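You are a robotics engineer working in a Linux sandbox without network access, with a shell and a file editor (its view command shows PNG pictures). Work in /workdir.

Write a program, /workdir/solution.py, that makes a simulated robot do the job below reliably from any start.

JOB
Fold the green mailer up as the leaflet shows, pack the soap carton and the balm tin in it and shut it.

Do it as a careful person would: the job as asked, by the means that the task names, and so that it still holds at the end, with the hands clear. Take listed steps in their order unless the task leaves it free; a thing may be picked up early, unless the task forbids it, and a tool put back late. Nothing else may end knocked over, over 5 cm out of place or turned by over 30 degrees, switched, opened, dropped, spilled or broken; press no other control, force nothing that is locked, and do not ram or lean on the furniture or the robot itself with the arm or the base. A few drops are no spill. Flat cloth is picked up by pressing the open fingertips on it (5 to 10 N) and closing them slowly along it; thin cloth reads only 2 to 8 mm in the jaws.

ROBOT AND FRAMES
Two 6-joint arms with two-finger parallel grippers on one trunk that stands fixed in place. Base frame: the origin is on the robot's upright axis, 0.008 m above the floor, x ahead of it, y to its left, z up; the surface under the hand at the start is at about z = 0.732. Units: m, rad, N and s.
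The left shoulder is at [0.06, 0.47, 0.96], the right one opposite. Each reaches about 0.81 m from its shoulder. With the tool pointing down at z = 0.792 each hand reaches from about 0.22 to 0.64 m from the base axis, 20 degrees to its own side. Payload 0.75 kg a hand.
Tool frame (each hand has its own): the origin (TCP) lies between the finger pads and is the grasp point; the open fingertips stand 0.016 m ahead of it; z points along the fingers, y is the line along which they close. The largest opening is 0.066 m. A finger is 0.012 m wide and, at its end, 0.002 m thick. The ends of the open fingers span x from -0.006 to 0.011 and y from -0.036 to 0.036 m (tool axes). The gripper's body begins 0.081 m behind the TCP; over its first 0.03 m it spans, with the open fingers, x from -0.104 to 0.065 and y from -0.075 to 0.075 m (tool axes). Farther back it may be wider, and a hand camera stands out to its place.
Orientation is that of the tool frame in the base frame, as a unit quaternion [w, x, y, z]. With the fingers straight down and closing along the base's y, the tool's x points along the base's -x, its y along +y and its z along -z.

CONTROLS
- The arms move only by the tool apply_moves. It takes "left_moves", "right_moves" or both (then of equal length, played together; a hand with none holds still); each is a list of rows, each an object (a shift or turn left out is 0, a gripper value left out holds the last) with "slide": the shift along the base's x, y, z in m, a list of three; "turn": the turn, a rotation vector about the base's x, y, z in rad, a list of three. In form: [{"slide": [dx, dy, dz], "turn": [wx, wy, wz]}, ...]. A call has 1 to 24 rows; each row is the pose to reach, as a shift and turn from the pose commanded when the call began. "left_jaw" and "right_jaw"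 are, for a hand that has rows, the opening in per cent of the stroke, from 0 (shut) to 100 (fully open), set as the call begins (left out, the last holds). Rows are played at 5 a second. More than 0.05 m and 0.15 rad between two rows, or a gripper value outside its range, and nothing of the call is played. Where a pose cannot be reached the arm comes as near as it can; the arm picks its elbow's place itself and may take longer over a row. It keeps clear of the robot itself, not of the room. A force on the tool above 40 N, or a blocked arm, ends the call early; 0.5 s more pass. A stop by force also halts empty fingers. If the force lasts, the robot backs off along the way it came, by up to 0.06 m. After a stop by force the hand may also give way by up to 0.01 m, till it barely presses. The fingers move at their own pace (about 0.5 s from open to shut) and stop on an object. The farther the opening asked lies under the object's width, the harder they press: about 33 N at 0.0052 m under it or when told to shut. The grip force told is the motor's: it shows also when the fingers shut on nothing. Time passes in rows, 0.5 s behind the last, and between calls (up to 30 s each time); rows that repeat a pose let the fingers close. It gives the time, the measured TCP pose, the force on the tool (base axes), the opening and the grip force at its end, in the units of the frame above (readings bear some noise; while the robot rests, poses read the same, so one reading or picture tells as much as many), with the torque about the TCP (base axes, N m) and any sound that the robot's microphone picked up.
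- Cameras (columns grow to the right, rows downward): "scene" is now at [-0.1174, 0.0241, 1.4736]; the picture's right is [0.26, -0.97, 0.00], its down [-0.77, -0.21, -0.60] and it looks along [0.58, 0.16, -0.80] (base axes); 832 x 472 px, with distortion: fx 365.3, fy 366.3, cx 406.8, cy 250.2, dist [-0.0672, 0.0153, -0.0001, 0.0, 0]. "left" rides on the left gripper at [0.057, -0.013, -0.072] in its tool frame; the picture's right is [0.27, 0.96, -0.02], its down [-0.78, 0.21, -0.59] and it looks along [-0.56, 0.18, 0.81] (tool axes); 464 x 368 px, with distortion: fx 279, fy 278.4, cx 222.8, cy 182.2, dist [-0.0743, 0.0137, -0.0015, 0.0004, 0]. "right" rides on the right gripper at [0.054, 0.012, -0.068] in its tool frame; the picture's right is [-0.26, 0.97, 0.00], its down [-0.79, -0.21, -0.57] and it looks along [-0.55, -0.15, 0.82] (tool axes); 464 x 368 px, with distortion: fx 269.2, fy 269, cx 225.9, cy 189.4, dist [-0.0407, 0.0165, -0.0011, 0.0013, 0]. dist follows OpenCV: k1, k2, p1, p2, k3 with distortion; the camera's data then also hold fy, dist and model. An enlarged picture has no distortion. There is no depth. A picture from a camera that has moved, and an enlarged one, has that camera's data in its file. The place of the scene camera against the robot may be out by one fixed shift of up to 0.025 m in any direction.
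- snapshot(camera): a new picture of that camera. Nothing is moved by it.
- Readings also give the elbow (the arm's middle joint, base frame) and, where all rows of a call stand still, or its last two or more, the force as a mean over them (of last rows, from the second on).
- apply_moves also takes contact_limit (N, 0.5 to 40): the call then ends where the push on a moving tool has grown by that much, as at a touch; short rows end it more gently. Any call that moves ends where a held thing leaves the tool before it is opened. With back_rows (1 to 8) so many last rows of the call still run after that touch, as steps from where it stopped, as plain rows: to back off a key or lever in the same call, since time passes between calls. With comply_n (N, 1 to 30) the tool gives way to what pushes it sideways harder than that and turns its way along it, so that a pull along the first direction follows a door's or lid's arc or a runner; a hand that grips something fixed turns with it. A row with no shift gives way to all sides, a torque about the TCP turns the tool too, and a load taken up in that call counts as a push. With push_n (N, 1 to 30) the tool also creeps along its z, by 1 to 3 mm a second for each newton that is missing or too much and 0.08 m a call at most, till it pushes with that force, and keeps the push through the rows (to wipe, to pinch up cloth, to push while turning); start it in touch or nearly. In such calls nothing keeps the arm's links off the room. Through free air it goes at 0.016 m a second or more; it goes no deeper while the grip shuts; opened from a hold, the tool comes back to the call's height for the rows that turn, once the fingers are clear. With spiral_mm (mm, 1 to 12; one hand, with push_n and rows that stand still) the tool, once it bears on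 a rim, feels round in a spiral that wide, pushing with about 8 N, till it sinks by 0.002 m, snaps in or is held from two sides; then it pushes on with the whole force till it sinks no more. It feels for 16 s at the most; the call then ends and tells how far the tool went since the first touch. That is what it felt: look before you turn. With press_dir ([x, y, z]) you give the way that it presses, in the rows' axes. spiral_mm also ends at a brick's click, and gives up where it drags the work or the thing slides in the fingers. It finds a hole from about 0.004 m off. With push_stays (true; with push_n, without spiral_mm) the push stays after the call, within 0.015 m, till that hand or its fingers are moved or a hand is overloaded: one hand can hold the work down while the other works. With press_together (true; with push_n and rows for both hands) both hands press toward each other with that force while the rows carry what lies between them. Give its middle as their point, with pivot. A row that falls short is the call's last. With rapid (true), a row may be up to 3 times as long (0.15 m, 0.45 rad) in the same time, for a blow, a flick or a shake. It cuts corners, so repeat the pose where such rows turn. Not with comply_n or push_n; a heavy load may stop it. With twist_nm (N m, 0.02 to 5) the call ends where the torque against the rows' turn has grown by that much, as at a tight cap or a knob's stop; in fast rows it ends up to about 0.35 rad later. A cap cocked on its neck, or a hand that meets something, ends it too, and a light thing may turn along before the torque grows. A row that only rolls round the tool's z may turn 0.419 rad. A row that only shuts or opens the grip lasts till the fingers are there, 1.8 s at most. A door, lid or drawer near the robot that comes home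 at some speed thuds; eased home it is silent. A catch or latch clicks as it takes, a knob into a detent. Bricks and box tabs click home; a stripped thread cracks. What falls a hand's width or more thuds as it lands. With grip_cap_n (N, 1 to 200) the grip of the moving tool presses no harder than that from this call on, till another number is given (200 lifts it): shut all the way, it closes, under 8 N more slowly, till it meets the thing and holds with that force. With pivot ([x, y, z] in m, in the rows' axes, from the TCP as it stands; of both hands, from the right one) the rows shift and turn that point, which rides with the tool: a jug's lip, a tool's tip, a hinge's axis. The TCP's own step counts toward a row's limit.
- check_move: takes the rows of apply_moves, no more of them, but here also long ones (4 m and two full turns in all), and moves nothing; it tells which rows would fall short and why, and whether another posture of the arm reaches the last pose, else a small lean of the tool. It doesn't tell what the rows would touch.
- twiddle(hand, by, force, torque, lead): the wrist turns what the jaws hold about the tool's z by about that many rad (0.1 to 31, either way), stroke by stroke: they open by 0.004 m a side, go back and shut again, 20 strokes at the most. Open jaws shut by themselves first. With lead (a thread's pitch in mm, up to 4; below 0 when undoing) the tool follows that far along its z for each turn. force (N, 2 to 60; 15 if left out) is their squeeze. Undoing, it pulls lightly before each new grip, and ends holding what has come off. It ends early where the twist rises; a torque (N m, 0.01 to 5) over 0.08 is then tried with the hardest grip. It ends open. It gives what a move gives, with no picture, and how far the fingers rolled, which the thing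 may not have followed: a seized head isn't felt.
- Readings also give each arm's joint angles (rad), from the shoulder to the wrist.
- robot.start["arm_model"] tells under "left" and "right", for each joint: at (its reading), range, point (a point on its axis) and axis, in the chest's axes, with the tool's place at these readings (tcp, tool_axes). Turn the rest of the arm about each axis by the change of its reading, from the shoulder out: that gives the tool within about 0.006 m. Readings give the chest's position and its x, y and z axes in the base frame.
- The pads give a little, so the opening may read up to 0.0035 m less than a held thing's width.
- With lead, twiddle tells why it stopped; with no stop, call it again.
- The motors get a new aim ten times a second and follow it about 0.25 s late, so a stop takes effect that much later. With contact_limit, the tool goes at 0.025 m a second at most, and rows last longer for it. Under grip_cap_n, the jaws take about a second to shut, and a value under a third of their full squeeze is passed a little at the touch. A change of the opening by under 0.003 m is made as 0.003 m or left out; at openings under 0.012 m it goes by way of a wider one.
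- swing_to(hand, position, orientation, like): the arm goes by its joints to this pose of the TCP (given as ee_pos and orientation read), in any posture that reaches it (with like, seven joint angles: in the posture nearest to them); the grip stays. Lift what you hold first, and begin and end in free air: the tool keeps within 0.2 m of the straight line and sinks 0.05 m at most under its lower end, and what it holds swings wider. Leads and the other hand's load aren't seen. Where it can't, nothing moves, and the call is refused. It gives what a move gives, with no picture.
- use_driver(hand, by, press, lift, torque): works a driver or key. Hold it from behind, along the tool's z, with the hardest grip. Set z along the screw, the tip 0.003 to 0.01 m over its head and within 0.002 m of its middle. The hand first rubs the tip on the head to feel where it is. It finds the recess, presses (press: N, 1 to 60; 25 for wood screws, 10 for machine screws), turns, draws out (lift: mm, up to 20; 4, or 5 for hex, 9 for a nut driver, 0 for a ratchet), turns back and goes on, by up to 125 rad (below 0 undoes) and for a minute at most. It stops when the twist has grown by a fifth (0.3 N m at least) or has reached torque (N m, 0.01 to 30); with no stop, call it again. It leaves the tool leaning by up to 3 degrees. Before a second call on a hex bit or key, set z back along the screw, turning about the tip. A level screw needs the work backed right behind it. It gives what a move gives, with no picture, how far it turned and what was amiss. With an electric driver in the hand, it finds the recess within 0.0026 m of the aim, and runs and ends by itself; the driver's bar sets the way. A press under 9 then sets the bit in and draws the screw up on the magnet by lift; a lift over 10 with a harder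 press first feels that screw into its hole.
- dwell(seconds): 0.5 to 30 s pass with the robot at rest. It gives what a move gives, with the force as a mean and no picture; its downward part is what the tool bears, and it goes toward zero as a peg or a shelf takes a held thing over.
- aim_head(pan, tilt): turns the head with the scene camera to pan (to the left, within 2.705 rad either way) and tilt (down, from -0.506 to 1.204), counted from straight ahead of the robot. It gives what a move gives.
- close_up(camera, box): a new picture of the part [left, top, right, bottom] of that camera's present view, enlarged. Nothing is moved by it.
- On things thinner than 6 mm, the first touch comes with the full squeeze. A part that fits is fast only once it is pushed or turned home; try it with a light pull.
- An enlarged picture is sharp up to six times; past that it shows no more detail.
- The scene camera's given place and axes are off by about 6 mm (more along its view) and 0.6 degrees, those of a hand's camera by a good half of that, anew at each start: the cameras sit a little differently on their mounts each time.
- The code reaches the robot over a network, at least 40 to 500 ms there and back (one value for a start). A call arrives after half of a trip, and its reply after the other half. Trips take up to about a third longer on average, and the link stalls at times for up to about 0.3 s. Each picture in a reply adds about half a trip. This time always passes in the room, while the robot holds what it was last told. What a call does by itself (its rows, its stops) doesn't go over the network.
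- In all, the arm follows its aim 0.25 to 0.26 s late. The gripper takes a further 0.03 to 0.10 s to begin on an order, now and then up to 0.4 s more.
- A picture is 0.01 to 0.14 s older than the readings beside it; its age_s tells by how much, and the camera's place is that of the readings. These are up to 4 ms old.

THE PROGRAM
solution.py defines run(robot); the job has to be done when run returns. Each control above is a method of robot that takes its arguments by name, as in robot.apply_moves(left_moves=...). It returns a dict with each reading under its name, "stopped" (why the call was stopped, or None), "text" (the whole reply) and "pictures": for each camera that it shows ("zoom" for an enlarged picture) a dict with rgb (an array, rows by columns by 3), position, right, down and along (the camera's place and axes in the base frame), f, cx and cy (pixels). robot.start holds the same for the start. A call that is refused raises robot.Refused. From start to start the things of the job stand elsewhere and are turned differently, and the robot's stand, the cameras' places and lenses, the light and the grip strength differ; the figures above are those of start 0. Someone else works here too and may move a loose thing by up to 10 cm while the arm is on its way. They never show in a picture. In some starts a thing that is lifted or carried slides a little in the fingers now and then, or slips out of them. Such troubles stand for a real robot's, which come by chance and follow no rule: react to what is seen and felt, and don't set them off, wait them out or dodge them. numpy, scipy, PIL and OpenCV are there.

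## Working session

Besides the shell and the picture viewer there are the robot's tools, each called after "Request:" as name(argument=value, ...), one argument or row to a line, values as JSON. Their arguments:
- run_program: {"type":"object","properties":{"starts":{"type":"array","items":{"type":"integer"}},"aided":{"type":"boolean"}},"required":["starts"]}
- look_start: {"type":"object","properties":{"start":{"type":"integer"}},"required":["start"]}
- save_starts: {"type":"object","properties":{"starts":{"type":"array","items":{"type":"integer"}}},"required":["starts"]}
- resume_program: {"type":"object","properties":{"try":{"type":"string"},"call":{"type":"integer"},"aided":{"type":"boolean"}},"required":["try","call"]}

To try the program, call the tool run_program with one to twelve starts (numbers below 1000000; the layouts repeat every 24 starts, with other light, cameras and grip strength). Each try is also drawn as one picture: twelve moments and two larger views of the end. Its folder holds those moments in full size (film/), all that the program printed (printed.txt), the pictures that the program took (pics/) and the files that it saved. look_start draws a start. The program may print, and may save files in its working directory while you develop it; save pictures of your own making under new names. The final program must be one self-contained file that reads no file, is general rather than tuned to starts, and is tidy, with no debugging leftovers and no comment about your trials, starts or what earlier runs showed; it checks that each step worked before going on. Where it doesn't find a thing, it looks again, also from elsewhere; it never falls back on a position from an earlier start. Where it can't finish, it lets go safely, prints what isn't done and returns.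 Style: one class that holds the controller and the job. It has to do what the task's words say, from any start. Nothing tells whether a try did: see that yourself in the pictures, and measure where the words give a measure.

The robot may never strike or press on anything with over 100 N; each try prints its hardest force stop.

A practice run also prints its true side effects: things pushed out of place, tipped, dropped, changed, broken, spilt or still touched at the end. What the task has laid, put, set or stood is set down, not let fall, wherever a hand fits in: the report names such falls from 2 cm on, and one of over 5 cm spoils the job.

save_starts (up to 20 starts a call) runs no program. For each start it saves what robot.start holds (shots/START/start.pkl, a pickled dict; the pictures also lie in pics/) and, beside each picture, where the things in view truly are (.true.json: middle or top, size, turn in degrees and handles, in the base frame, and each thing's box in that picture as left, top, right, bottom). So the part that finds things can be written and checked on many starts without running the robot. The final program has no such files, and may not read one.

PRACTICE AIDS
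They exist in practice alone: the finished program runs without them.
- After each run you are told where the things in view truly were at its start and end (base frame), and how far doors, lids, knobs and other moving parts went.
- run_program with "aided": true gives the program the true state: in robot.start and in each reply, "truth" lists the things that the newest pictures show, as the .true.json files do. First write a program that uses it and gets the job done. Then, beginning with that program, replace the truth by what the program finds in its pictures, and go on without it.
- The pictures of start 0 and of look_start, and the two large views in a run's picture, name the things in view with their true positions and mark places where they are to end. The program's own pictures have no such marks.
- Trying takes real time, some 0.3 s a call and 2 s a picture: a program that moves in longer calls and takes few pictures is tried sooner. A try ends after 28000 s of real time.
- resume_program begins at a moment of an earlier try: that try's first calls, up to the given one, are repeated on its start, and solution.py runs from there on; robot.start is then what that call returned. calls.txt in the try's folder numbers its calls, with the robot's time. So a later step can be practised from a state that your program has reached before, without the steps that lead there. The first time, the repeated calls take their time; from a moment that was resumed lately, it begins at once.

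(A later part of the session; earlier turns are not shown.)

Request:
run_program(
  starts=[55,48,104,25,27,34],
  aided=true,
)

```text
start 55: the program ran to its end; ended at 1018 s after 458 calls; force stops 0; side effects: none; picture: runs/088_start55/film.png
truly, at the start (base frame, m): green mailer middle [0.459, 0.202, 0.738], turned -61.0 degrees; soap carton middle [0.495, -0.212, 0.754], turned -43.0 degrees; green mailer inside top [0.463, 0.204, 0.739], turned -61.0 degrees; balm tin middle [0.589, -0.164, 0.753], turned -101.0 degrees; green mailer left outer wall middle [0.398, 0.311, 0.738], turned to -0.0 degrees (shut 90.0, open 0.0); green mailer front wall middle [0.383, 0.159, 0.738], turned to 0.0 degrees (shut 90.0, open 0.0); green mailer left front ear middle [0.327, 0.26, 0.738], turned to -0.0 degrees (shut 90.0, open 0.0); green mailer left wall top middle [0.381, 0.342, 0.738], turned to 0.0 degrees (shut 90.0, open 0.0); green mailer back wall middle [0.536, 0.246, 0.738], turned to -0.0 degrees (shut 90.0, open 0.0); green mailer left back ear middle [0.478, 0.345, 0.738], turned to 0.0 degrees (shut 90.0, open 0.0); green mailer left inner wall middle [0.364, 0.371, 0.738], turned to 0.0 degrees (shut 90.0, open 0.0); green mailer right front ear middle [0.44, 0.06, 0.738], turned to -0.0 degrees (shut 90.0, open 0.0); green mailer right outer wall middle [0.521, 0.093, 0.738], turned to -0.0 degrees (shut 90.0, open 0.0); green mailer right back ear middle [0.591, 0.145, 0.738], turned to 0.0 degrees (shut 90.0, open 0.0); green mailer left lid wing middle [0.56, 0.38, 0.738], turned to 0.0 degrees (shut 90.0, open 0.0); green mailer lid middle [0.611, 0.288, 0.738], turned to -0.0 degrees (shut 90.0, open 0.0)
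truly, at the end (base frame, m): order board middle [0.535, -0.184, 0.74], turned -64.0 degrees; green mailer left wall top middle [0.318, 0.199, 0.801], turned to 82.3 degrees (shut 90.0, open 0.0); green mailer right wall top middle [0.328, 0.019, 0.801], turned to 81.0 degrees (shut 90.0, open 0.0); green mailer left outer wall middle [0.318, 0.202, 0.769], turned to 89.6 degrees (shut 90.0, open 0.0); green mailer right outer wall middle [0.328, 0.015, 0.769], turned to 89.6 degrees (shut 90.0, open 0.0); green mailer left inner wall middle [0.318, 0.195, 0.771], turned to 97.0 degrees (shut 90.0, open 0.0); green mailer right inner wall middle [0.328, 0.022, 0.771], turned to 98.3 degrees (shut 90.0, open 0.0); green mailer left lid wing middle [0.319, 0.191, 0.775], turned to 89.7 degrees (shut 90.0, open 0.0); green mailer lid middle [0.323, 0.109, 0.798], turned to 91.1 degrees (shut 90.0, open 0.0); green mailer back wall middle [0.379, 0.112, 0.769], turned to 91.2 degrees (shut 90.0, open 0.0); green mailer front wall middle [0.266, 0.106, 0.769], turned to 89.2 degrees (shut 90.0, open 0.0); green mailer tuck flap middle [0.269, 0.106, 0.768], turned to 88.5 degrees (shut 90.0, open 0.0)
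truly, parts that move: green mailer left outer wall turns from 90 (shut) to 0 (open) degrees: -0 at the start, -0 to 90 on the way, 89.6 at the end; green mailer front wall turns from 90 (shut) to 0 (open) degrees: 0 at the start, 0 to 139.9 on the way, 89.2 at the end; green mailer left front ear turns from 90 (shut) to 0 (open) degrees: -0 at the start, -7.2 to 156.5 on the way, 89.5 at the end; green mailer left wall top turns from 90 (shut) to 0 (open) degrees: 0 at the start, -0.5 to 99 on the way, 82.3 at the end; green mailer back wall turns from 90 (shut) to 0 (open) degrees: -0 at the start, -0 to 135.9 on the way, 91.2 at the end; green mailer left back ear turns from 90 (shut) to 0 (open) degrees: 0 at the start, -2 to 144.5 on the way, 89.5 at the end; green mailer left inner wall turns from 90 (shut) to 0 (open) degrees: 0 at the start, -0.2 to 109.6 on the way, 97 at the end; green mailer right front ear turns from 90 (shut) to 0 (open) degrees: -0 at the start, -7.2 to 153 on the way, 89.5 at the end

start 48: the program ran to its end; ended at 1053 s after 461 calls; force stops 0; side effects: none; picture: runs/088_start48/film.png
truly, at the start (base frame, m): green mailer middle [0.363, 0.258, 0.734], turned -64.0 degrees; soap carton middle [0.342, -0.065, 0.75], turned 96.0 degrees; green mailer inside top [0.367, 0.26, 0.735], turned -64.0 degrees; balm tin middle [0.441, -0.099, 0.749], turned 28.0 degrees; order board middle [0.377, -0.089, 0.736], turned -105.0 degrees; green mailer right front ear middle [0.335, 0.117, 0.734], turned to -0.0 degrees (shut 90.0, open 0.0); green mailer right inner wall middle [0.447, 0.083, 0.734], turned to 0.0 degrees (shut 90.0, open 0.0); green mailer left back ear middle [0.392, 0.399, 0.734],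 turned to 0.0 degrees (shut 90.0, open 0.0); green mailer left lid wing middle [0.475, 0.428, 0.734], turned to 0.0 degrees (shut 90.0, open 0.0); green mailer right wall top middle [0.432, 0.114, 0.734], turned to 0.0 degrees (shut 90.0, open 0.0); green mailer back wall middle [0.443, 0.296, 0.734], turned to -0.0 degrees (shut 90.0, open 0.0); green mailer lid middle [0.521, 0.333, 0.734], turned to -0.0 degrees (shut 90.0, open 0.0); green mailer right outer wall middle [0.417, 0.145, 0.734], turned to -0.0 degrees (shut 90.0, open 0.0); green mailer left outer wall middle [0.309, 0.371, 0.734], turned to -0.0 degrees (shut 90.0, open 0.0); green mailer left wall top middle [0.294, 0.402, 0.734], turned to 0.0 degrees (shut 90.0, open 0.0); green mailer tuck flap middle [0.595, 0.369, 0.734], turned to -0.0 degrees (shut 90.0, open 0.0)
truly, at the end (base frame, m): order board middle [0.377, -0.09, 0.736], turned -105.0 degrees; green mailer left wall top middle [0.334, 0.209, 0.797], turned to 83.2 degrees (shut 90.0, open 0.0); green mailer right wall top middle [0.342, 0.029, 0.797], turned to 79.8 degrees (shut 90.0, open 0.0); green mailer left outer wall middle [0.333, 0.212, 0.765], turned to 89.6 degrees (shut 90.0, open 0.0); green mailer left inner wall middle [0.334, 0.205, 0.766], turned to 96.1 degrees (shut 90.0, open 0.0); green mailer left lid wing middle [0.335, 0.201, 0.771], turned to 89.1 degrees (shut 90.0, open 0.0); green mailer right outer wall middle [0.342, 0.025, 0.765], turned to 89.6 degrees (shut 90.0, open 0.0); green mailer right inner wall middle [0.342, 0.032, 0.767], turned to 99.5 degrees (shut 90.0, open 0.0); green mailer right lid wing middle [0.343, 0.037, 0.771], turned to 90.1 degrees (shut 90.0, open 0.0); green mailer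 lid middle [0.338, 0.119, 0.794], turned to 91.2 degrees (shut 90.0, open 0.0); green mailer back wall middle [0.394, 0.121, 0.765], turned to 91.2 degrees (shut 90.0, open 0.0); green mailer front wall middle [0.281, 0.116, 0.765], turned to 89.2 degrees (shut 90.0, open 0.0)
truly, parts that move: green mailer right front ear turns from 90 (shut) to 0 (open) degrees: -0 at the start, -7.2 to 147.4 on the way, 89.5 at the end; green mailer right inner wall turns from 90 (shut) to 0 (open) degrees: 0 at the start, 0 to 110.1 on the way, 99.5 at the end; green mailer left back ear turns from 90 (shut) to 0 (open) degrees: 0 at the start, -1.3 to 141.9 on the way, 89.5 at the end; green mailer left lid wing turns from 90 (shut) to 0 (open) degrees: 0 at the start, 0 to 147.4 on the way, 89.1 at the end; green mailer right wall top turns from 90 (shut) to 0 (open) degrees: 0 at the start, 0 to 92 on the way, 79.8 at the end; green mailer back wall turns from 90 (shut) to 0 (open) degrees: -0 at the start, -0.1 to 135.9 on the way, 91.2 at the end; green mailer lid turns from 90 (shut) to 0 (open) degrees: -0 at the start, -45.5 to 91.2 on the way, 91.2 at the end; green mailer right outer wall turns from 90 (shut) to 0 (open) degrees: -0 at the start, -0.9 to 90.4 on the way, 89.6 at the end

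start 104: the program ran to its end; ended at 944 s after 423 calls; force stops 0; side effects: none; picture: runs/088_start104/film.png
truly, at the start (base frame, m): green mailer middle [0.295, 0.204, 0.734], turned -49.0 degrees; soap carton middle [0.39, -0.247, 0.75], turned 82.0 degrees; green mailer inside top [0.298, 0.207, 0.735], turned -49.0 degrees; balm tin middle [0.365, -0.153, 0.749], turned -127.0 degrees; order board middle [0.373, -0.207, 0.736], turned 23.0 degrees; green mailer back wall middle [0.362, 0.262, 0.734], turned to -0.0 degrees (shut 90.0, open 0.0); green mailer right back ear middle [0.436, 0.174, 0.734], turned to 0.0 degrees (shut 90.0, open 0.0); green mailer right outer wall middle [0.377, 0.11, 0.734], turned to -0.0 degrees (shut 90.0, open 0.0); green mailer lid middle [0.427, 0.318, 0.734], turned to -0.0 degrees (shut 90.0, open 0.0); green mailer right lid wing middle [0.497, 0.239, 0.734], turned to 0.0 degrees (shut 90.0, open 0.0); green mailer right wall top middle [0.4, 0.083, 0.734], turned to 0.0 degrees (shut 90.0, open 0.0); green mailer front wall middle [0.229, 0.147, 0.734], turned to 0.0 degrees (shut 90.0, open 0.0); green mailer left back ear middle [0.286, 0.348, 0.734], turned to 0.0 degrees (shut 90.0, open 0.0); green mailer right front ear middle [0.305, 0.061, 0.734], turned to -0.0 degrees (shut 90.0, open 0.0); green mailer left outer wall middle [0.214, 0.299, 0.734], turned to -0.0 degrees (shut 90.0, open 0.0); green mailer right inner wall middle [0.422, 0.057, 0.734], turned to 0.0 degrees (shut 90.0, open 0.0)
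truly, at the end (base frame, m): order board middle [0.373, -0.207, 0.736], turned 23.0 degrees; green mailer left wall top middle [0.337, 0.207, 0.797], turned to 81.7 degrees (shut 90.0, open 0.0); green mailer right wall top middle [0.344, 0.026, 0.797], turned to 79.7 degrees (shut 90.0, open 0.0); green mailer left outer wall middle [0.337, 0.21, 0.765], turned to 89.6 degrees (shut 90.0, open 0.0); green mailer left inner wall middle [0.337, 0.203, 0.767], turned to 97.6 degrees (shut 90.0, open 0.0); green mailer left lid wing middle [0.338, 0.199, 0.771], turned to 89.1 degrees (shut 90.0, open 0.0); green mailer right outer wall middle [0.344, 0.023, 0.765], turned to 89.6 degrees (shut 90.0, open 0.0); green mailer right inner wall middle [0.344, 0.03, 0.767], turned to 99.5 degrees (shut 90.0, open 0.0); green mailer right lid wing middle [0.344, 0.035, 0.771], turned to 90.0 degrees (shut 90.0, open 0.0); green mailer lid middle [0.341, 0.117, 0.794], turned to 91.2 degrees (shut 90.0, open 0.0); green mailer back wall middle [0.396, 0.119, 0.765], turned to 91.2 degrees (shut 90.0, open 0.0); green mailer front wall middle [0.284, 0.114, 0.765], turned to 89.2 degrees (shut 90.0, open 0.0)
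truly, parts that move: green mailer back wall turns from 90 (shut) to 0 (open) degrees: -0 at the start, -0 to 136.2 on the way, 91.2 at the end; green mailer right back ear turns from 90 (shut) to 0 (open) degrees: 0 at the start, -4 to 149.2 on the way, 89.5 at the end; green mailer right outer wall turns from 90 (shut) to 0 (open) degrees: -0 at the start, -2.6 to 90.4 on the way, 89.6 at the end; green mailer lid turns from 90 (shut) to 0 (open) degrees: -0 at the start, -46.7 to 91.2 on the way, 91.2 at the end; green mailer right lid wing turns from 90 (shut) to 0 (open) degrees: 0 at the start, -30 to 151.7 on the way, 90 at the end; green mailer right wall top turns from 90 (shut) to 0 (open) degrees: 0 at the start, 0 to 91.8 on the way, 79.7 at the end; green mailer front wall turns from 90 (shut) to 0 (open) degrees: 0 at the start, 0 to 140.2 on the way, 89.2 at the end; green mailer left back ear turns from 90 (shut) to 0 (open) degrees: 0 at the start, -2.3 to 145 on the way, 89.5 at the end

start 25: the program ran to its end; ended at 1036 s after 494 calls; force stops 0; side effects: none; picture: runs/088_start25/film.png
truly, at the start (base frame, m): green mailer middle [0.377, 0.041, 0.738], turned -134.0 degrees; soap carton middle [0.357, -0.359, 0.754], turned -40.0 degrees; green mailer inside top [0.38, 0.038, 0.74], turned -134.0 degrees; balm tin middle [0.383, -0.293, 0.753], turned 168.0 degrees; order board middle [0.376, -0.323, 0.741], turned -40.0 degrees; green mailer right lid wing middle [0.43, -0.157, 0.738], turned to 0.0 degrees (shut 90.0, open 0.0); green mailer right front ear middle [0.235, 0.019, 0.738], turned to -0.0 degrees (shut 90.0, open 0.0); green mailer right outer wall middle [0.29, -0.049, 0.738], turned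 to -0.0 degrees (shut 90.0, open 0.0); green mailer right wall top middle [0.266, -0.074, 0.738], turned to 0.0 degrees (shut 90.0, open 0.0); green mailer tuck flap middle [0.562, -0.138, 0.738], turned to -0.0 degrees (shut 90.0, open 0.0); green mailer front wall middle [0.314, 0.102, 0.738], turned to 0.0 degrees (shut 90.0, open 0.0); green mailer right inner wall middle [0.242, -0.099, 0.738], turned to 0.0 degrees (shut 90.0, open 0.0); green mailer right back ear middle [0.36, -0.102, 0.738], turned to 0.0 degrees (shut 90.0, open 0.0); green mailer lid middle [0.503, -0.081, 0.738], turned to -0.0 degrees (shut 90.0, open 0.0); green mailer back wall middle [0.441, -0.021, 0.738], turned to -0.0 degrees (shut 90.0, open 0.0); green mailer left front ear middle [0.395, 0.184, 0.738], turned to -0.0 degrees (shut 90.0, open 0.0)
truly, at the end (base frame, m): green mailer middle [0.404, 0.109, 0.738], turned -101.0 degrees; soap carton middle [0.357, -0.359, 0.754], turned -40.0 degrees; green mailer inside top [0.407, 0.108, 0.74], turned -101.0 degrees; balm tin middle [0.383, -0.293, 0.753], turned 168.0 degrees; order board middle [0.376, -0.323, 0.741], turned -40.0 degrees; green mailer right lid wing middle [0.459, -0.01, 0.853], turned to 1.1 degrees (shut 90.0, open 0.0); green mailer right wall top middle [0.386, 0.02, 0.802], turned to 78.5 degrees (shut 90.0, open 0.0); green mailer left wall top middle [0.421, 0.197, 0.801], turned to 92.5 degrees (shut 90.0, open 0.0); green mailer right outer wall middle [0.385, 0.017, 0.77], turned to 89.7 degrees (shut 90.0, open 0.0); green mailer left lid wing middle [0.501, 0.197, 0.852], turned to 0.1 degrees (shut 90.0, open 0.0); green mailer right inner wall middle [0.387, 0.024, 0.772], turned to 100.7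 degrees (shut 90.0, open 0.0); green mailer right back ear middle [0.417, 0.014, 0.769], turned to 89.5 degrees (shut 90.0, open 0.0); green mailer right front ear middle [0.355, 0.027, 0.769], turned to 89.5 degrees (shut 90.0, open 0.0); green mailer left outer wall middle [0.422, 0.201, 0.77], turned to 89.6 degrees (shut 90.0, open 0.0); green mailer left inner wall middle [0.421, 0.194, 0.77], turned to 86.8 degrees (shut 90.0, open 0.0); green mailer tuck flap middle [0.5, 0.09, 0.931], turned to 24.0 degrees (shut 90.0, open 0.0)
truly, parts that move: green mailer right lid wing turns from 90 (shut) to 0 (open) degrees: 0 at the start, 0 to 1.3 on the way, 1.1 at the end; green mailer right front ear turns from 90 (shut) to 0 (open) degrees: -0 at the start, -6.7 to 150.9 on the way, 89.5 at the end; green mailer right outer wall turns from 90 (shut) to 0 (open) degrees: -0 at the start, -0.6 to 90.4 on the way, 89.7 at the end; green mailer right wall top turns from 90 (shut) to 0 (open) degrees: 0 at the start, 0 to 91.1 on the way, 78.5 at the end; green mailer tuck flap turns from 90 (shut) to 0 (open) degrees: -0 at the start, -4.7 to 93.4 on the way, 24 at the end; green mailer front wall turns from 90 (shut) to 0 (open) degrees: 0 at the start, 0 to 139.3 on the way, 89.7 at the end; green mailer right inner wall turns from 90 (shut) to 0 (open) degrees: 0 at the start, 0 to 110.1 on the way, 100.7 at the end; green mailer right back ear turns from 90 (shut) to 0 (open) degrees: 0 at the start, -4 to 148.6 on the way, 89.5 at the end

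start 27: the program ran to its end; ended at 1037 s after 442 calls; force stops 0; side effects: none; picture: runs/088_start27/film.png
truly, at the start (base frame, m): green mailer middle [0.297, 0.154, 0.738], turned -77.0 degrees; soap carton middle [0.519, -0.045, 0.753], turned -124.0 degrees; green mailer inside top [0.301, 0.155, 0.739], turned -77.0 degrees; balm tin middle [0.6, -0.1, 0.753], turned -105.0 degrees; green mailer left lid wing middle [0.443, 0.298, 0.738], turned to 0.0 degrees (shut 90.0, open 0.0); green mailer left back ear middle [0.355, 0.286, 0.738], turned to 0.0 degrees (shut 90.0, open 0.0); mailer leaflet middle [0.635, 0.392, 0.869], turned -61.0 degrees; green mailer lid middle [0.467, 0.195, 0.738], turned to -0.0 degrees (shut 90.0, open 0.0); green mailer back wall middle [0.383, 0.175, 0.738], turned to -0.0 degrees (shut 90.0, open 0.0); green mailer left outer wall middle [0.268, 0.276, 0.738], turned to -0.0 degrees (shut 90.0, open 0.0); green mailer left wall top middle [0.26, 0.31, 0.738], turned to 0.0 degrees (shut 90.0, open 0.0); green mailer tuck flap middle [0.548, 0.214, 0.738], turned to -0.0 degrees (shut 90.0, open 0.0); green mailer left inner wall middle [0.252, 0.343, 0.738], turned to 0.0 degrees (shut 90.0, open 0.0); green mailer right lid wing middle [0.492, 0.093, 0.738], turned to 0.0 degrees (shut 90.0, open 0.0); green mailer right back ear middle [0.408, 0.063, 0.738], turned to 0.0 degrees (shut 90.0, open 0.0); green mailer front wall middle [0.212, 0.134, 0.738], turned to 0.0 degrees (shut 90.0, open 0.0)
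truly, at the end (base frame, m): green mailer left wall top middle [0.332, 0.198, 0.802], turned to 82.2 degrees (shut 90.0, open 0.0); green mailer right wall top middle [0.339, 0.018, 0.802], turned to 81.3 degrees (shut 90.0, open 0.0); green mailer left outer wall middle [0.332, 0.201, 0.77], turned to 89.6 degrees (shut 90.0, open 0.0); green mailer left inner wall middle [0.332, 0.194, 0.771], turned to 97.1 degrees (shut 90.0, open 0.0); green mailer left lid wing middle [0.333, 0.19, 0.775], turned to 89.5 degrees (shut 90.0, open 0.0); mailer leaflet middle [0.643, 0.394, 0.869], turned -62.0 degrees; green mailer right outer wall middle [0.339, 0.015, 0.77], turned to 89.6 degrees (shut 90.0, open 0.0); green mailer right inner wall middle [0.339, 0.022, 0.771], turned to 98.0 degrees (shut 90.0, open 0.0); order board middle [0.55, -0.053, 0.74], turned -123.0 degrees; green mailer lid middle [0.336, 0.108, 0.799], turned to 91.2 degrees (shut 90.0, open 0.0); green mailer back wall middle [0.391, 0.11, 0.77], turned to 91.2 degrees (shut 90.0, open 0.0); green mailer tuck flap middle [0.282, 0.106, 0.768], turned to 88.4 degrees (shut 90.0, open 0.0); green mailer front wall middle [0.278, 0.106, 0.769], turned to 89.2 degrees (shut 90.0, open 0.0); orange towel middle [0.421, 0.836, 0.761], its own corners [[0.375, 0.902, 0.741], [0.354, 0.762, 0.751], [0.523, 0.851, 0.739], [0.358, 0.864, 0.79]], 24% lying open
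truly, parts that move: green mailer left lid wing turns from 90 (shut) to 0 (open) degrees: 0 at the start, 0 to 150.8 on the way, 89.5 at the end; green mailer left back ear turns from 90 (shut) to 0 (open) degrees: 0 at the start, -1.6 to 139.8 on the way, 89.5 at the end; green mailer lid turns from 90 (shut) to 0 (open) degrees: -0 at the start, -46 to 91.2 on the way, 91.2 at the end; green mailer back wall turns from 90 (shut) to 0 (open) degrees: -0 at the start, -0 to 135.7 on the way, 91.2 at the end; green mailer left outer wall turns from 90 (shut) to 0 (open) degrees: -0 at the start, -0 to 90.4 on the way, 89.6 at the end; green mailer left wall top turns from 90 (shut) to 0 (open) degrees: 0 at the start, -0.1 to 99.3 on the way, 82.2 at the end; green mailer tuck flap turns from 90 (shut) to 0 (open) degrees: -0 at the start, -7 to 139.6 on the way, 88.4 at the end; green mailer left inner wall turns from 90 (shut) to 0 (open) degrees: 0 at the start, 0 to 109.6 on the way, 97.1 at the end

start 34: the program ran to its end; ended at 952 s after 476 calls; force stops 0; side effects: none; picture: runs/088_start34/film.png
truly, at the start (base frame, m): green mailer middle [0.331, 0.165, 0.737], turned -88.0 degrees; soap carton middle [0.331, -0.12, 0.755], turned 168.0 degrees; green mailer inside top [0.335, 0.165, 0.738], turned -88.0 degrees; balm tin middle [0.357, -0.193, 0.754], turned -92.0 degrees; green mailer back wall middle [0.419, 0.168, 0.737], turned to -0.0 degrees (shut 90.0, open 0.0); green mailer left back ear middle [0.414, 0.283, 0.737], turned to 0.0 degrees (shut 90.0, open 0.0); green mailer left outer wall middle [0.327, 0.29, 0.737], turned to -0.0 degrees (shut 90.0, open 0.0); green mailer left wall top middle [0.326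, 0.325, 0.737], turned to 0.0 degrees (shut 90.0, open 0.0); green mailer front wall middle [0.243, 0.163, 0.737], turned to 0.0 degrees (shut 90.0, open 0.0); green mailer lid middle [0.505, 0.17, 0.737], turned to -0.0 degrees (shut 90.0, open 0.0); green mailer left front ear middle [0.241, 0.277, 0.737], turned to -0.0 degrees (shut 90.0, open 0.0); green mailer left lid wing middle [0.502, 0.275, 0.737], turned to 0.0 degrees (shut 90.0, open 0.0); green mailer left inner wall middle [0.325, 0.359, 0.737], turned to 0.0 degrees (shut 90.0, open 0.0); green mailer right back ear middle [0.421, 0.053, 0.737], turned to 0.0 degrees (shut 90.0, open 0.0); green mailer right outer wall middle [0.335, 0.04, 0.737], turned to -0.0 degrees (shut 90.0, open 0.0); green mailer right front ear middle [0.248, 0.048, 0.737], turned to -0.0 degrees (shut 90.0, open 0.0)
truly, at the end (base frame, m): green mailer middle [0.408, 0.114, 0.737], turned -100.0 degrees; soap carton middle [0.331, -0.12, 0.755], turned 168.0 degrees; green mailer inside top [0.412, 0.113, 0.738], turned -100.0 degrees; balm tin middle [0.357, -0.193, 0.754], turned -92.0 degrees; order board middle [0.344, -0.174, 0.74], turned -168.0 degrees; green mailer right lid wing middle [0.468, -0.004, 0.85], turned to -0.2 degrees (shut 90.0, open 0.0); green mailer right wall top middle [0.392, 0.025, 0.801], turned to 79.0 degrees (shut 90.0, open 0.0); green mailer left wall top middle [0.424, 0.203, 0.8], turned to 92.2 degrees (shut 90.0, open 0.0); green mailer left lid wing middle [0.506, 0.203, 0.85], turned to 0.2 degrees (shut 90.0, open 0.0); green mailer right outer wall middle [0.391, 0.022, 0.769], turned to 89.7 degrees (shut 90.0, open 0.0); green mailer left outer wall middle [0.425, 0.206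, 0.769], turned to 89.6 degrees (shut 90.0, open 0.0); green mailer right inner wall middle [0.393, 0.029, 0.77], turned to 100.2 degrees (shut 90.0, open 0.0); green mailer right back ear middle [0.423, 0.02, 0.767], turned to 89.5 degrees (shut 90.0, open 0.0); green mailer left inner wall middle [0.424, 0.199, 0.769], turned to 87.2 degrees (shut 90.0, open 0.0); green mailer tuck flap middle [0.512, 0.095, 0.927], turned to 19.4 degrees (shut 90.0, open 0.0); green mailer lid middle [0.487, 0.1, 0.85], turned to -24.5 degrees (shut 90.0, open 0.0)
truly, parts that move: green mailer back wall turns from 90 (shut) to 0 (open) degrees: -0 at the start, -0.1 to 135.9 on the way, 89.7 at the end; green mailer left back ear turns from 90 (shut) to 0 (open) degrees: 0 at the start, -1.8 to 143.7 on the way, 89.5 at the end; green mailer left outer wall turns from 90 (shut) to 0 (open) degrees: -0 at the start, -0 to 90.4 on the way, 89.6 at the end; green mailer left wall top turns from 90 (shut) to 0 (open) degrees: 0 at the start, -0.1 to 99.3 on the way, 92.2 at the end; green mailer front wall turns from 90 (shut) to 0 (open) degrees: 0 at the start, 0 to 139.8 on the way, 89.8 at the end; green mailer lid turns from 90 (shut) to 0 (open) degrees: -0 at the start, -46.7 to 12.4 on the way, -24.5 at the end; green mailer left front ear turns from 90 (shut) to 0 (open) degrees: -0 at the start, -7 to 159.3 on the way, 89.5 at the end; green mailer left lid wing turns from 90 (shut) to 0 (open) degrees: 0 at the start, 0 to 0.2 on the way, 0.2 at the end
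```

```bash
cd /workdir; ./rs "" 16; python3 - <<'EOF'
import cv2,glob,numpy as np
ims=[cv2.resize(cv2.imread(f),(660,400),interpolation=cv2.INTER_AREA) for f in sorted(glob.glob('/workdir/runs/088_*/leaflet.jpg'))]
while len(ims)<6: ims.append(0*ims[0])
cv2.imwrite('/workdir/tmp/m.png',np.vstack([np.hstack(ims[i:i+2]) for i in (0,2,4)]))
EOF
```

```text
## runs/088_start104 420 ===== shut
126 hand !NOFIT 40/76 [0. 0. 0.]
214  !tight lift_side lq5 -0.03
260 lock_side !heard: click, click
292 lock_side !heard: click, click
420  ! The mailer is folded, packed and shut.
## runs/088_start25 462 ===== pinch_left
290 lock_side !heard: click, click
338  ! Trouble: the tabs of the left side did not click home
386  ! Trouble: the tabs of the left side did not click home
434  ! Trouble: the tabs of the left side did not click home
482  ! Trouble: the tabs of the left side did not click home
491  ! Not done: lock the left side, turn the box for packing, pack the soap carton, pack the balm tin, fold the tuck, fold the left wing, fold the ri
## runs/088_start27 439 ===== shut
8 hand !NOFIT 0/0 [0. 0. 0.]
278 lock_side !heard: click, click
310 lock_side !heard: click, click
439  ! The mailer is folded, packed and shut.
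## runs/088_start34 444 ===== pinch_left
272 lock_side !heard: click, click
320  ! Trouble: the tabs of the left side did not click home
368  ! Trouble: the tabs of the left side did not click home
416  ! Trouble: the tabs of the left side did not click home
464  ! Trouble: the tabs of the left side did not click home
473  ! Not done: lock the left side, turn the box for packing, pack the soap carton, pack the balm tin, fold the tuck, fold the left wing, fold the ri
## runs/088_start48 458 ===== shut
251  !tight lift_side lq5 -0.01
297 lock_side !heard: click, click
329 lock_side !heard: click, click
458  ! The mailer is folded, packed and shut.
## runs/088_start55 455 ===== shut
193  !tight bend_wall rq1 0.03
295 lock_side !heard: click, click
327 lock_side !heard: click, click
455  ! The mailer is folded, packed and shut.
```

```bash
cd /workdir && f() { ./lg $1 $2 $3 220 | sed -E 's/ (lid|tuck)=-?[0-9]+//g; s/#stop apply_moves stopped/#/' | cut -c1-135; }; f 088_25 286 340; echo; f 088_55 313 327
```

```text
287 roll_side r 88,-2,16 e-2,-2,2 F5,-3,5 w16.3 g1 M332,114,-88,t0 LbE=89 LfE=92 Lo=8 RbE=90 RfE=90 Ri=107 Ro=90 Rt=70 b=89
287 roll_side r 88,-2,16 e-2,-2,2 F5,-3,5 w16.3 g1 M332,114,-88,t0 LbE=89 LfE=92 Lo=8 RbE=90 RfE=90 Ri=107 Ro=90 Rt=70 b=89
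287 ===== pinch_right
288 lock_side r 89,-3,24 e-1,-3,-4 F-18,9,-9 w16.1 g1 M332,113,-88,t1 LbE=89 LfE=92 Lo=8 RbE=90 RfE=90 Ri=107 Ro=90 Rt=70 b=89
289 jaws r 90,-4,25 e0,-4,-3 F-16,9,-2 w9.2 g10 M332,111,-88,t1 LbE=88 LfE=92 Lo=8 RbE=90 RfE=90 Ri=110 Ro=90 Rt=70 b=89
290 lock_side r 91,-3,7 e1,-3,-3 F-3,0,19 w9.9 g12 M331,111,-87,t0 LbE=87 LfE=92 Lo=8 RbE=90 RfE=90 Ri=99 Ro=90 Rt=81 b=89 !heard: clic
291 relax r 92,-4,5 e1,-1,-2 F-17,10,0 w9.2 g10 M331,110,-88,t0 LbE=87 LfE=92 Lo=8 RbE=90 RfE=90 Ri=99 Ro=90 Rt=81 b=89
291 ===== fold_right_side
292 jaws l -91,33,40 e-2,-5,-1 F-5,-3,1 w27.9 g0 M328,110,-86,t0 LbE=84 LfE=92 Lo=8 b=89
293 withdraw l -91,9,119 e1,0,0 F2,0,-6 w27.9 g0 M328,110,-86,t0 LbE=84 LfE=92 b=89 f=88
295 swing l -364,23,230 e1,-1,2 F1,2,-5 w27.9 g0 M327,109,-85,t0 LbE=84 LfE=92 b=89 f=88
296 fit 125/174 326,112,736,-86 off 1,-3,1,1 t0 LfE=96 LbE=85
297 carry r 91,12,5 e1,-4,-2 F21,-7,4 w8.8 g9 M389,112,-97,t0 LbE=84 LfE=92 b=89 f=88
298 swing l -257,-3,88 e-2,-3,-2 F3,-9,4 w0.0 g23 M390,113,-97,t0 Lo=8 b=89 f=88
299 lift_side r 92,13,6 e-1,-3,-2 F-14,4,1 w8.8 g9 M391,105,-98,t22 Lo=8 b=89 f=88
300 lift_side l -152,-2,54 e0,-2,-2 F-2,10,-8 w0.0 g22 M391,105,-98,t23 LbE=84 Lo=8 b=89 f=88
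301 lift_side r 93,15,5 e3,-1,-2 F22,-6,11 w9.5 g10 l -121,0,53 e-1,0,-1 F-2,6,-6 w0.0 g22 M393,110,-98,t4 LbE=85 LfE=92 Lo=49 b=89
302 lift_side l -102,2,53 e-3,2,-3 F-2,9,-2 w0.0 g22 M393,111,-98,t2 LbE=88 LfE=92 Lo=77 b=89
304 lift_side l -253,3,88 e2,3,-2 F1,-1,-8 w0.0 g21 M393,111,-98,t0 Lo=43 b=89 f=88
305 fit 177/211 393,113,736,-97 off 0,-2,1,-1 t0 LfE=93 LbE=85 Lo=43
306 swing l -233,2,82 e2,2,-3 F-3,11,-7 w0.0 g22 M393,111,-98,t0 Lo=43 b=89 f=88
307 fit 183/212 392,113,736,-97 off 1,-2,1,-1 t0 LfE=93 LbE=85 Lo=44
308 handfit 78/102 [-0.3  0.4 -1.1]
309 roll_side l -151,-1,68 e-1,-1,2 F-2,10,-8 w0.0 g22 M393,111,-98,t0 LbE=85 LfE=92 Lo=51 b=89
310 roll_side l -140,0,63 e-3,0,0 F-1,6,-7 w51.9 g0 M393,111,-98,t0 LbE=88 LfE=92 Lo=71 b=89
311 roll_side l -78,3,36 e5,3,4 F2,2,6 w52.1 g0 M393,111,-97,t0 LbE=90 LfE=92 Li=32 Lo=90 Lt=100 b=89 f=88
312 roll_side l -84,1,25 e6,1,5 F3,1,5 w52.1 g0 M393,111,-97,t0 LbE=90 LfE=91 Li=47 Lo=90 Lt=99 b=89 f=88
313 roll_side l -86,0,18 e4,0,4 F0,-2,6 w42.5 g0 M393,111,-97,t0 LbE=90 LfE=91 Li=58 Lo=90 Lt=99 b=89 f=88
314 roll_side l -83,-1,18 e7,-1,4 F0,-3,5 w28.6 g1 M392,111,-97,t0 LbE=89 LfE=89 Li=64 Lo=89 Lt=98 b=89 f=88
315 roll_side l -84,-1,18 e6,-1,4 F-3,-6,9 w22.7 g22 M392,112,-98,t0 LbE=89 LfE=89 Li=74 Lo=89 Lt=90 b=89 f=88
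315 ===== pinch_left
316 # in row 6 (left hand): the held thing left the tool; the commanded pose is now the measured one
319 lock_side l -89,1,30 e1,1,2 F1,1,2 w15.4 g1 M392,112,-98,t0 LbE=90 LfE=90 Li=99 Lo=90 Lt=80 b=89 f=89
319 lock_side l -89,1,30 e1,1,2 F1,1,2 w15.4 g1 M392,112,-98,t0 LbE=90 LfE=90 Li=99 Lo=90 Lt=80 b=89 f=89
320 jaws l -91,2,30 e-1,2,2 F-1,1,2 w8.8 g13 M393,112,-98,t0 LbE=90 LfE=90 Li=99 Lo=90 Lt=81 b=89 f=89
321 lock_side l -91,4,16 e-1,4,6 F-2,-2,24 w9.2 g14 M392,112,-98,t0 LbE=90 LfE=90 Li=98 Lo=90 Lt=83 b=89 f=89
322 relax l -91,5,17 e1,1,1 F3,6,-5 w8.8 g13 M393,112,-98,t1 LbE=90 LfE=90 Li=98 Lo=90 Lt=83 b=89 f=89
323 lock_side l -89,0,29 e1,0,1 F-2,0,-9 w15.0 g1 M393,112,-98,t0 LbE=90 LfE=90 Li=97 Lo=90 Lt=83 b=89 f=89
324 jaws l -91,1,30 e-1,1,2 F-4,-2,-1 w8.8 g18 M394,112,-98,t0 LbE=90 LfE=90 Li=97 Lo=90 Lt=83 b=89 f=89
325 lock_side l -91,1,9 e-1,1,-1 F2,4,20 w8.8 g12 M394,112,-99,t0 LbE=90 LfE=90 Li=94 Lo=90 Lt=86 b=89 f=89
326 relax l -91,2,9 e0,1,0 F1,1,-8 w8.8 g12 M395,112,-99,t0 LbE=90 LfE=90 Li=94 Lo=90 Lt=86 b=89 f=89
327 lock_side l -88,4,30 e2,4,2 F1,4,-10 w15.0 g1 M395,112,-99,t0 LbE=90 LfE=90 Li=93 Lo=90 Lt=86 b=89 f=89
328 jaws l -91,3,30 e-1,3,2 F-2,1,-1 w8.8 g13 M395,111,-99,t0 LbE=90 LfE=90 Li=94 Lo=90 Lt=87 b=89 f=89
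329 lock_side l -91,6,16 e-1,6,6 F-2,0,19 w9.0 g13 M395,111,-99,t0 LbE=90 LfE=90 Li=94 Lo=90 Lt=87 b=89 f=89
330 relax l -91,7,17 e0,1,1 F0,1,0 w8.8 g13 M396,111,-100,t0 LbE=90 LfE=90 Li=94 Lo=90 Lt=87 b=89 f=89
331 lock_side l -88,1,29 e2,1,1 F-1,1,-8 w15.0 g1 M396,111,-99,t0 LbE=90 LfE=90 Li=93 Lo=90 Lt=87 b=89 f=89
332 jaws l -90,3,30 e0,3,2 F1,6,-2 w8.8 g17 M397,111,-100,t0 LbE=90 LfE=90 Li=93 Lo=90 Lt=87 b=89 f=89
333 lock_side l -91,0,10 e-1,0,0 F-3,-1,23 w9.2 g13 M397,111,-100,t0 LbE=90 LfE=90 Li=91 Lo=90 Lt=89 b=89 f=89
334 relax l -91,0,10 e0,0,0 F3,4,-10 w8.8 g14 M397,111,-100,t0 LbE=90 LfE=90 Li=91 Lo=90 Lt=89 b=89 f=89
335 lock_side l -88,1,30 e2,1,2 F0,3,-9 w15.0 g1 M397,111,-100,t0 LbE=90 LfE=90 Li=90 Lo=90 Lt=89 b=89 f=89
336 jaws l -90,3,31 e0,3,3 F2,6,-2 w9.0 g11 M398,111,-100,t0 LbE=90 LfE=90 Li=91 Lo=90 Lt=89 b=89 f=89
337 lock_side l -91,2,12 e-1,2,2 F-3,0,21 w9.5 g12 M398,110,-100,t0 LbE=90 LfE=90 Li=90 Lo=90 Lt=90 b=89 f=89
338 relax l -91,3,11 e0,1,-1 F0,3,-1 w8.8 g11 M398,110,-100,t0 LbE=90 LfE=90 Li=90 Lo=90 Lt=90 b=89 f=89
338 ! Trouble: the tabs of the left side did not click home
339 relax l -90,3,12 e0,0,0 F-4,-4,-1 w8.8 g11 M399,110,-100,t0 LbE=90 LfE=90 Li=90 Lo=90 Lt=90 b=89 f=89
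340 relax r 91,14,5 e1,0,0 F-17,5,0 w8.8 g9 M399,110,-101,t0 LbE=90 LfE=90 Li=90 Lo=90 Lt=90 b=89 f=89

313 handfit 81/99 [-1.   0.8  1.1]
314 roll_side l -151,3,66 e-1,3,0 F-2,12,-9 w0.0 g21 M393,107,-98,t0 LbE=86 LfE=92 Lo=49 b=88
315 roll_side l -138,3,65 e-1,3,2 F-1,12,-7 w51.5 g0 M393,107,-98,t0 LbE=88 LfE=92 Lo=72 b=88
316 roll_side l -76,0,37 e7,0,5 F4,2,5 w51.7 g0 M393,107,-98,t0 LbE=90 LfE=92 Li=33 Lo=90 Lt=99 b=88 f=88
317 roll_side l -84,0,24 e6,0,4 F3,2,6 w51.7 g1 M393,107,-98,t0 LbE=90 LfE=92 Li=49 Lo=90 Lt=99 b=88 f=88
318 roll_side l -84,-1,18 e6,-1,4 F1,0,5 w42.0 g1 M393,107,-98,t0 LbE=90 LfE=92 Li=58 Lo=90 Lt=99 b=88 f=88
319 roll_side l -83,-1,17 e7,-1,3 F3,0,4 w28.5 g1 M392,108,-99,t0 LbE=89 LfE=89 Li=64 Lo=89 Lt=97 b=88 f=88
320 roll_side l -87,0,17 e3,0,3 F0,-2,9 w17.7 g11 M393,108,-99,t0 LbE=89 LfE=89 Li=93 Lo=89 Lt=77 b=88 f=88
320 ===== pinch_left
321 lock_side l -87,-2,27 e3,-2,-1 F6,8,-12 w15.8 g6 M391,109,-98,t3 LbE=90 LfE=90 Li=99 Lo=89 Lt=74 b=88 f=88
322 jaws l -88,-2,27 e2,-2,-1 F7,8,-11 w15.2 g7 M391,109,-98,t3 LbE=90 LfE=90 Li=100 Lo=89 Lt=73 b=88 f=88
323 lock_side l -89,-4,6 e1,-4,-4 F2,0,16 w15.5 g7 M391,109,-98,t0 LbE=90 LfE=90 Li=103 Lo=90 Lt=71 b=88 f=88
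324 relax l -89,-3,7 e0,1,0 F1,3,-8 w15.0 g6 M391,109,-99,t0 LbE=90 LfE=90 Li=103 Lo=90 Lt=71 b=88 f=88
325 lock_side l -89,2,30 e1,2,2 F3,4,-9 w15.2 g0 M391,109,-99,t0 LbE=90 LfE=90 Li=103 Lo=90 Lt=71 b=88 f=88
326 jaws l -92,2,30 e-2,2,2 F4,5,-2 w9.5 g12 M391,109,-99,t0 LbE=90 LfE=90 Li=110 Lo=90 Lt=69 b=88 f=88
327 lock_side l -92,-3,7 e-2,-3,-3 F2,3,19 w9.0 g12 M391,109,-99,t0 LbE=90 LfE=90 Li=98 Lo=90 Lt=82 b=89 f=89 !heard: click, click
```

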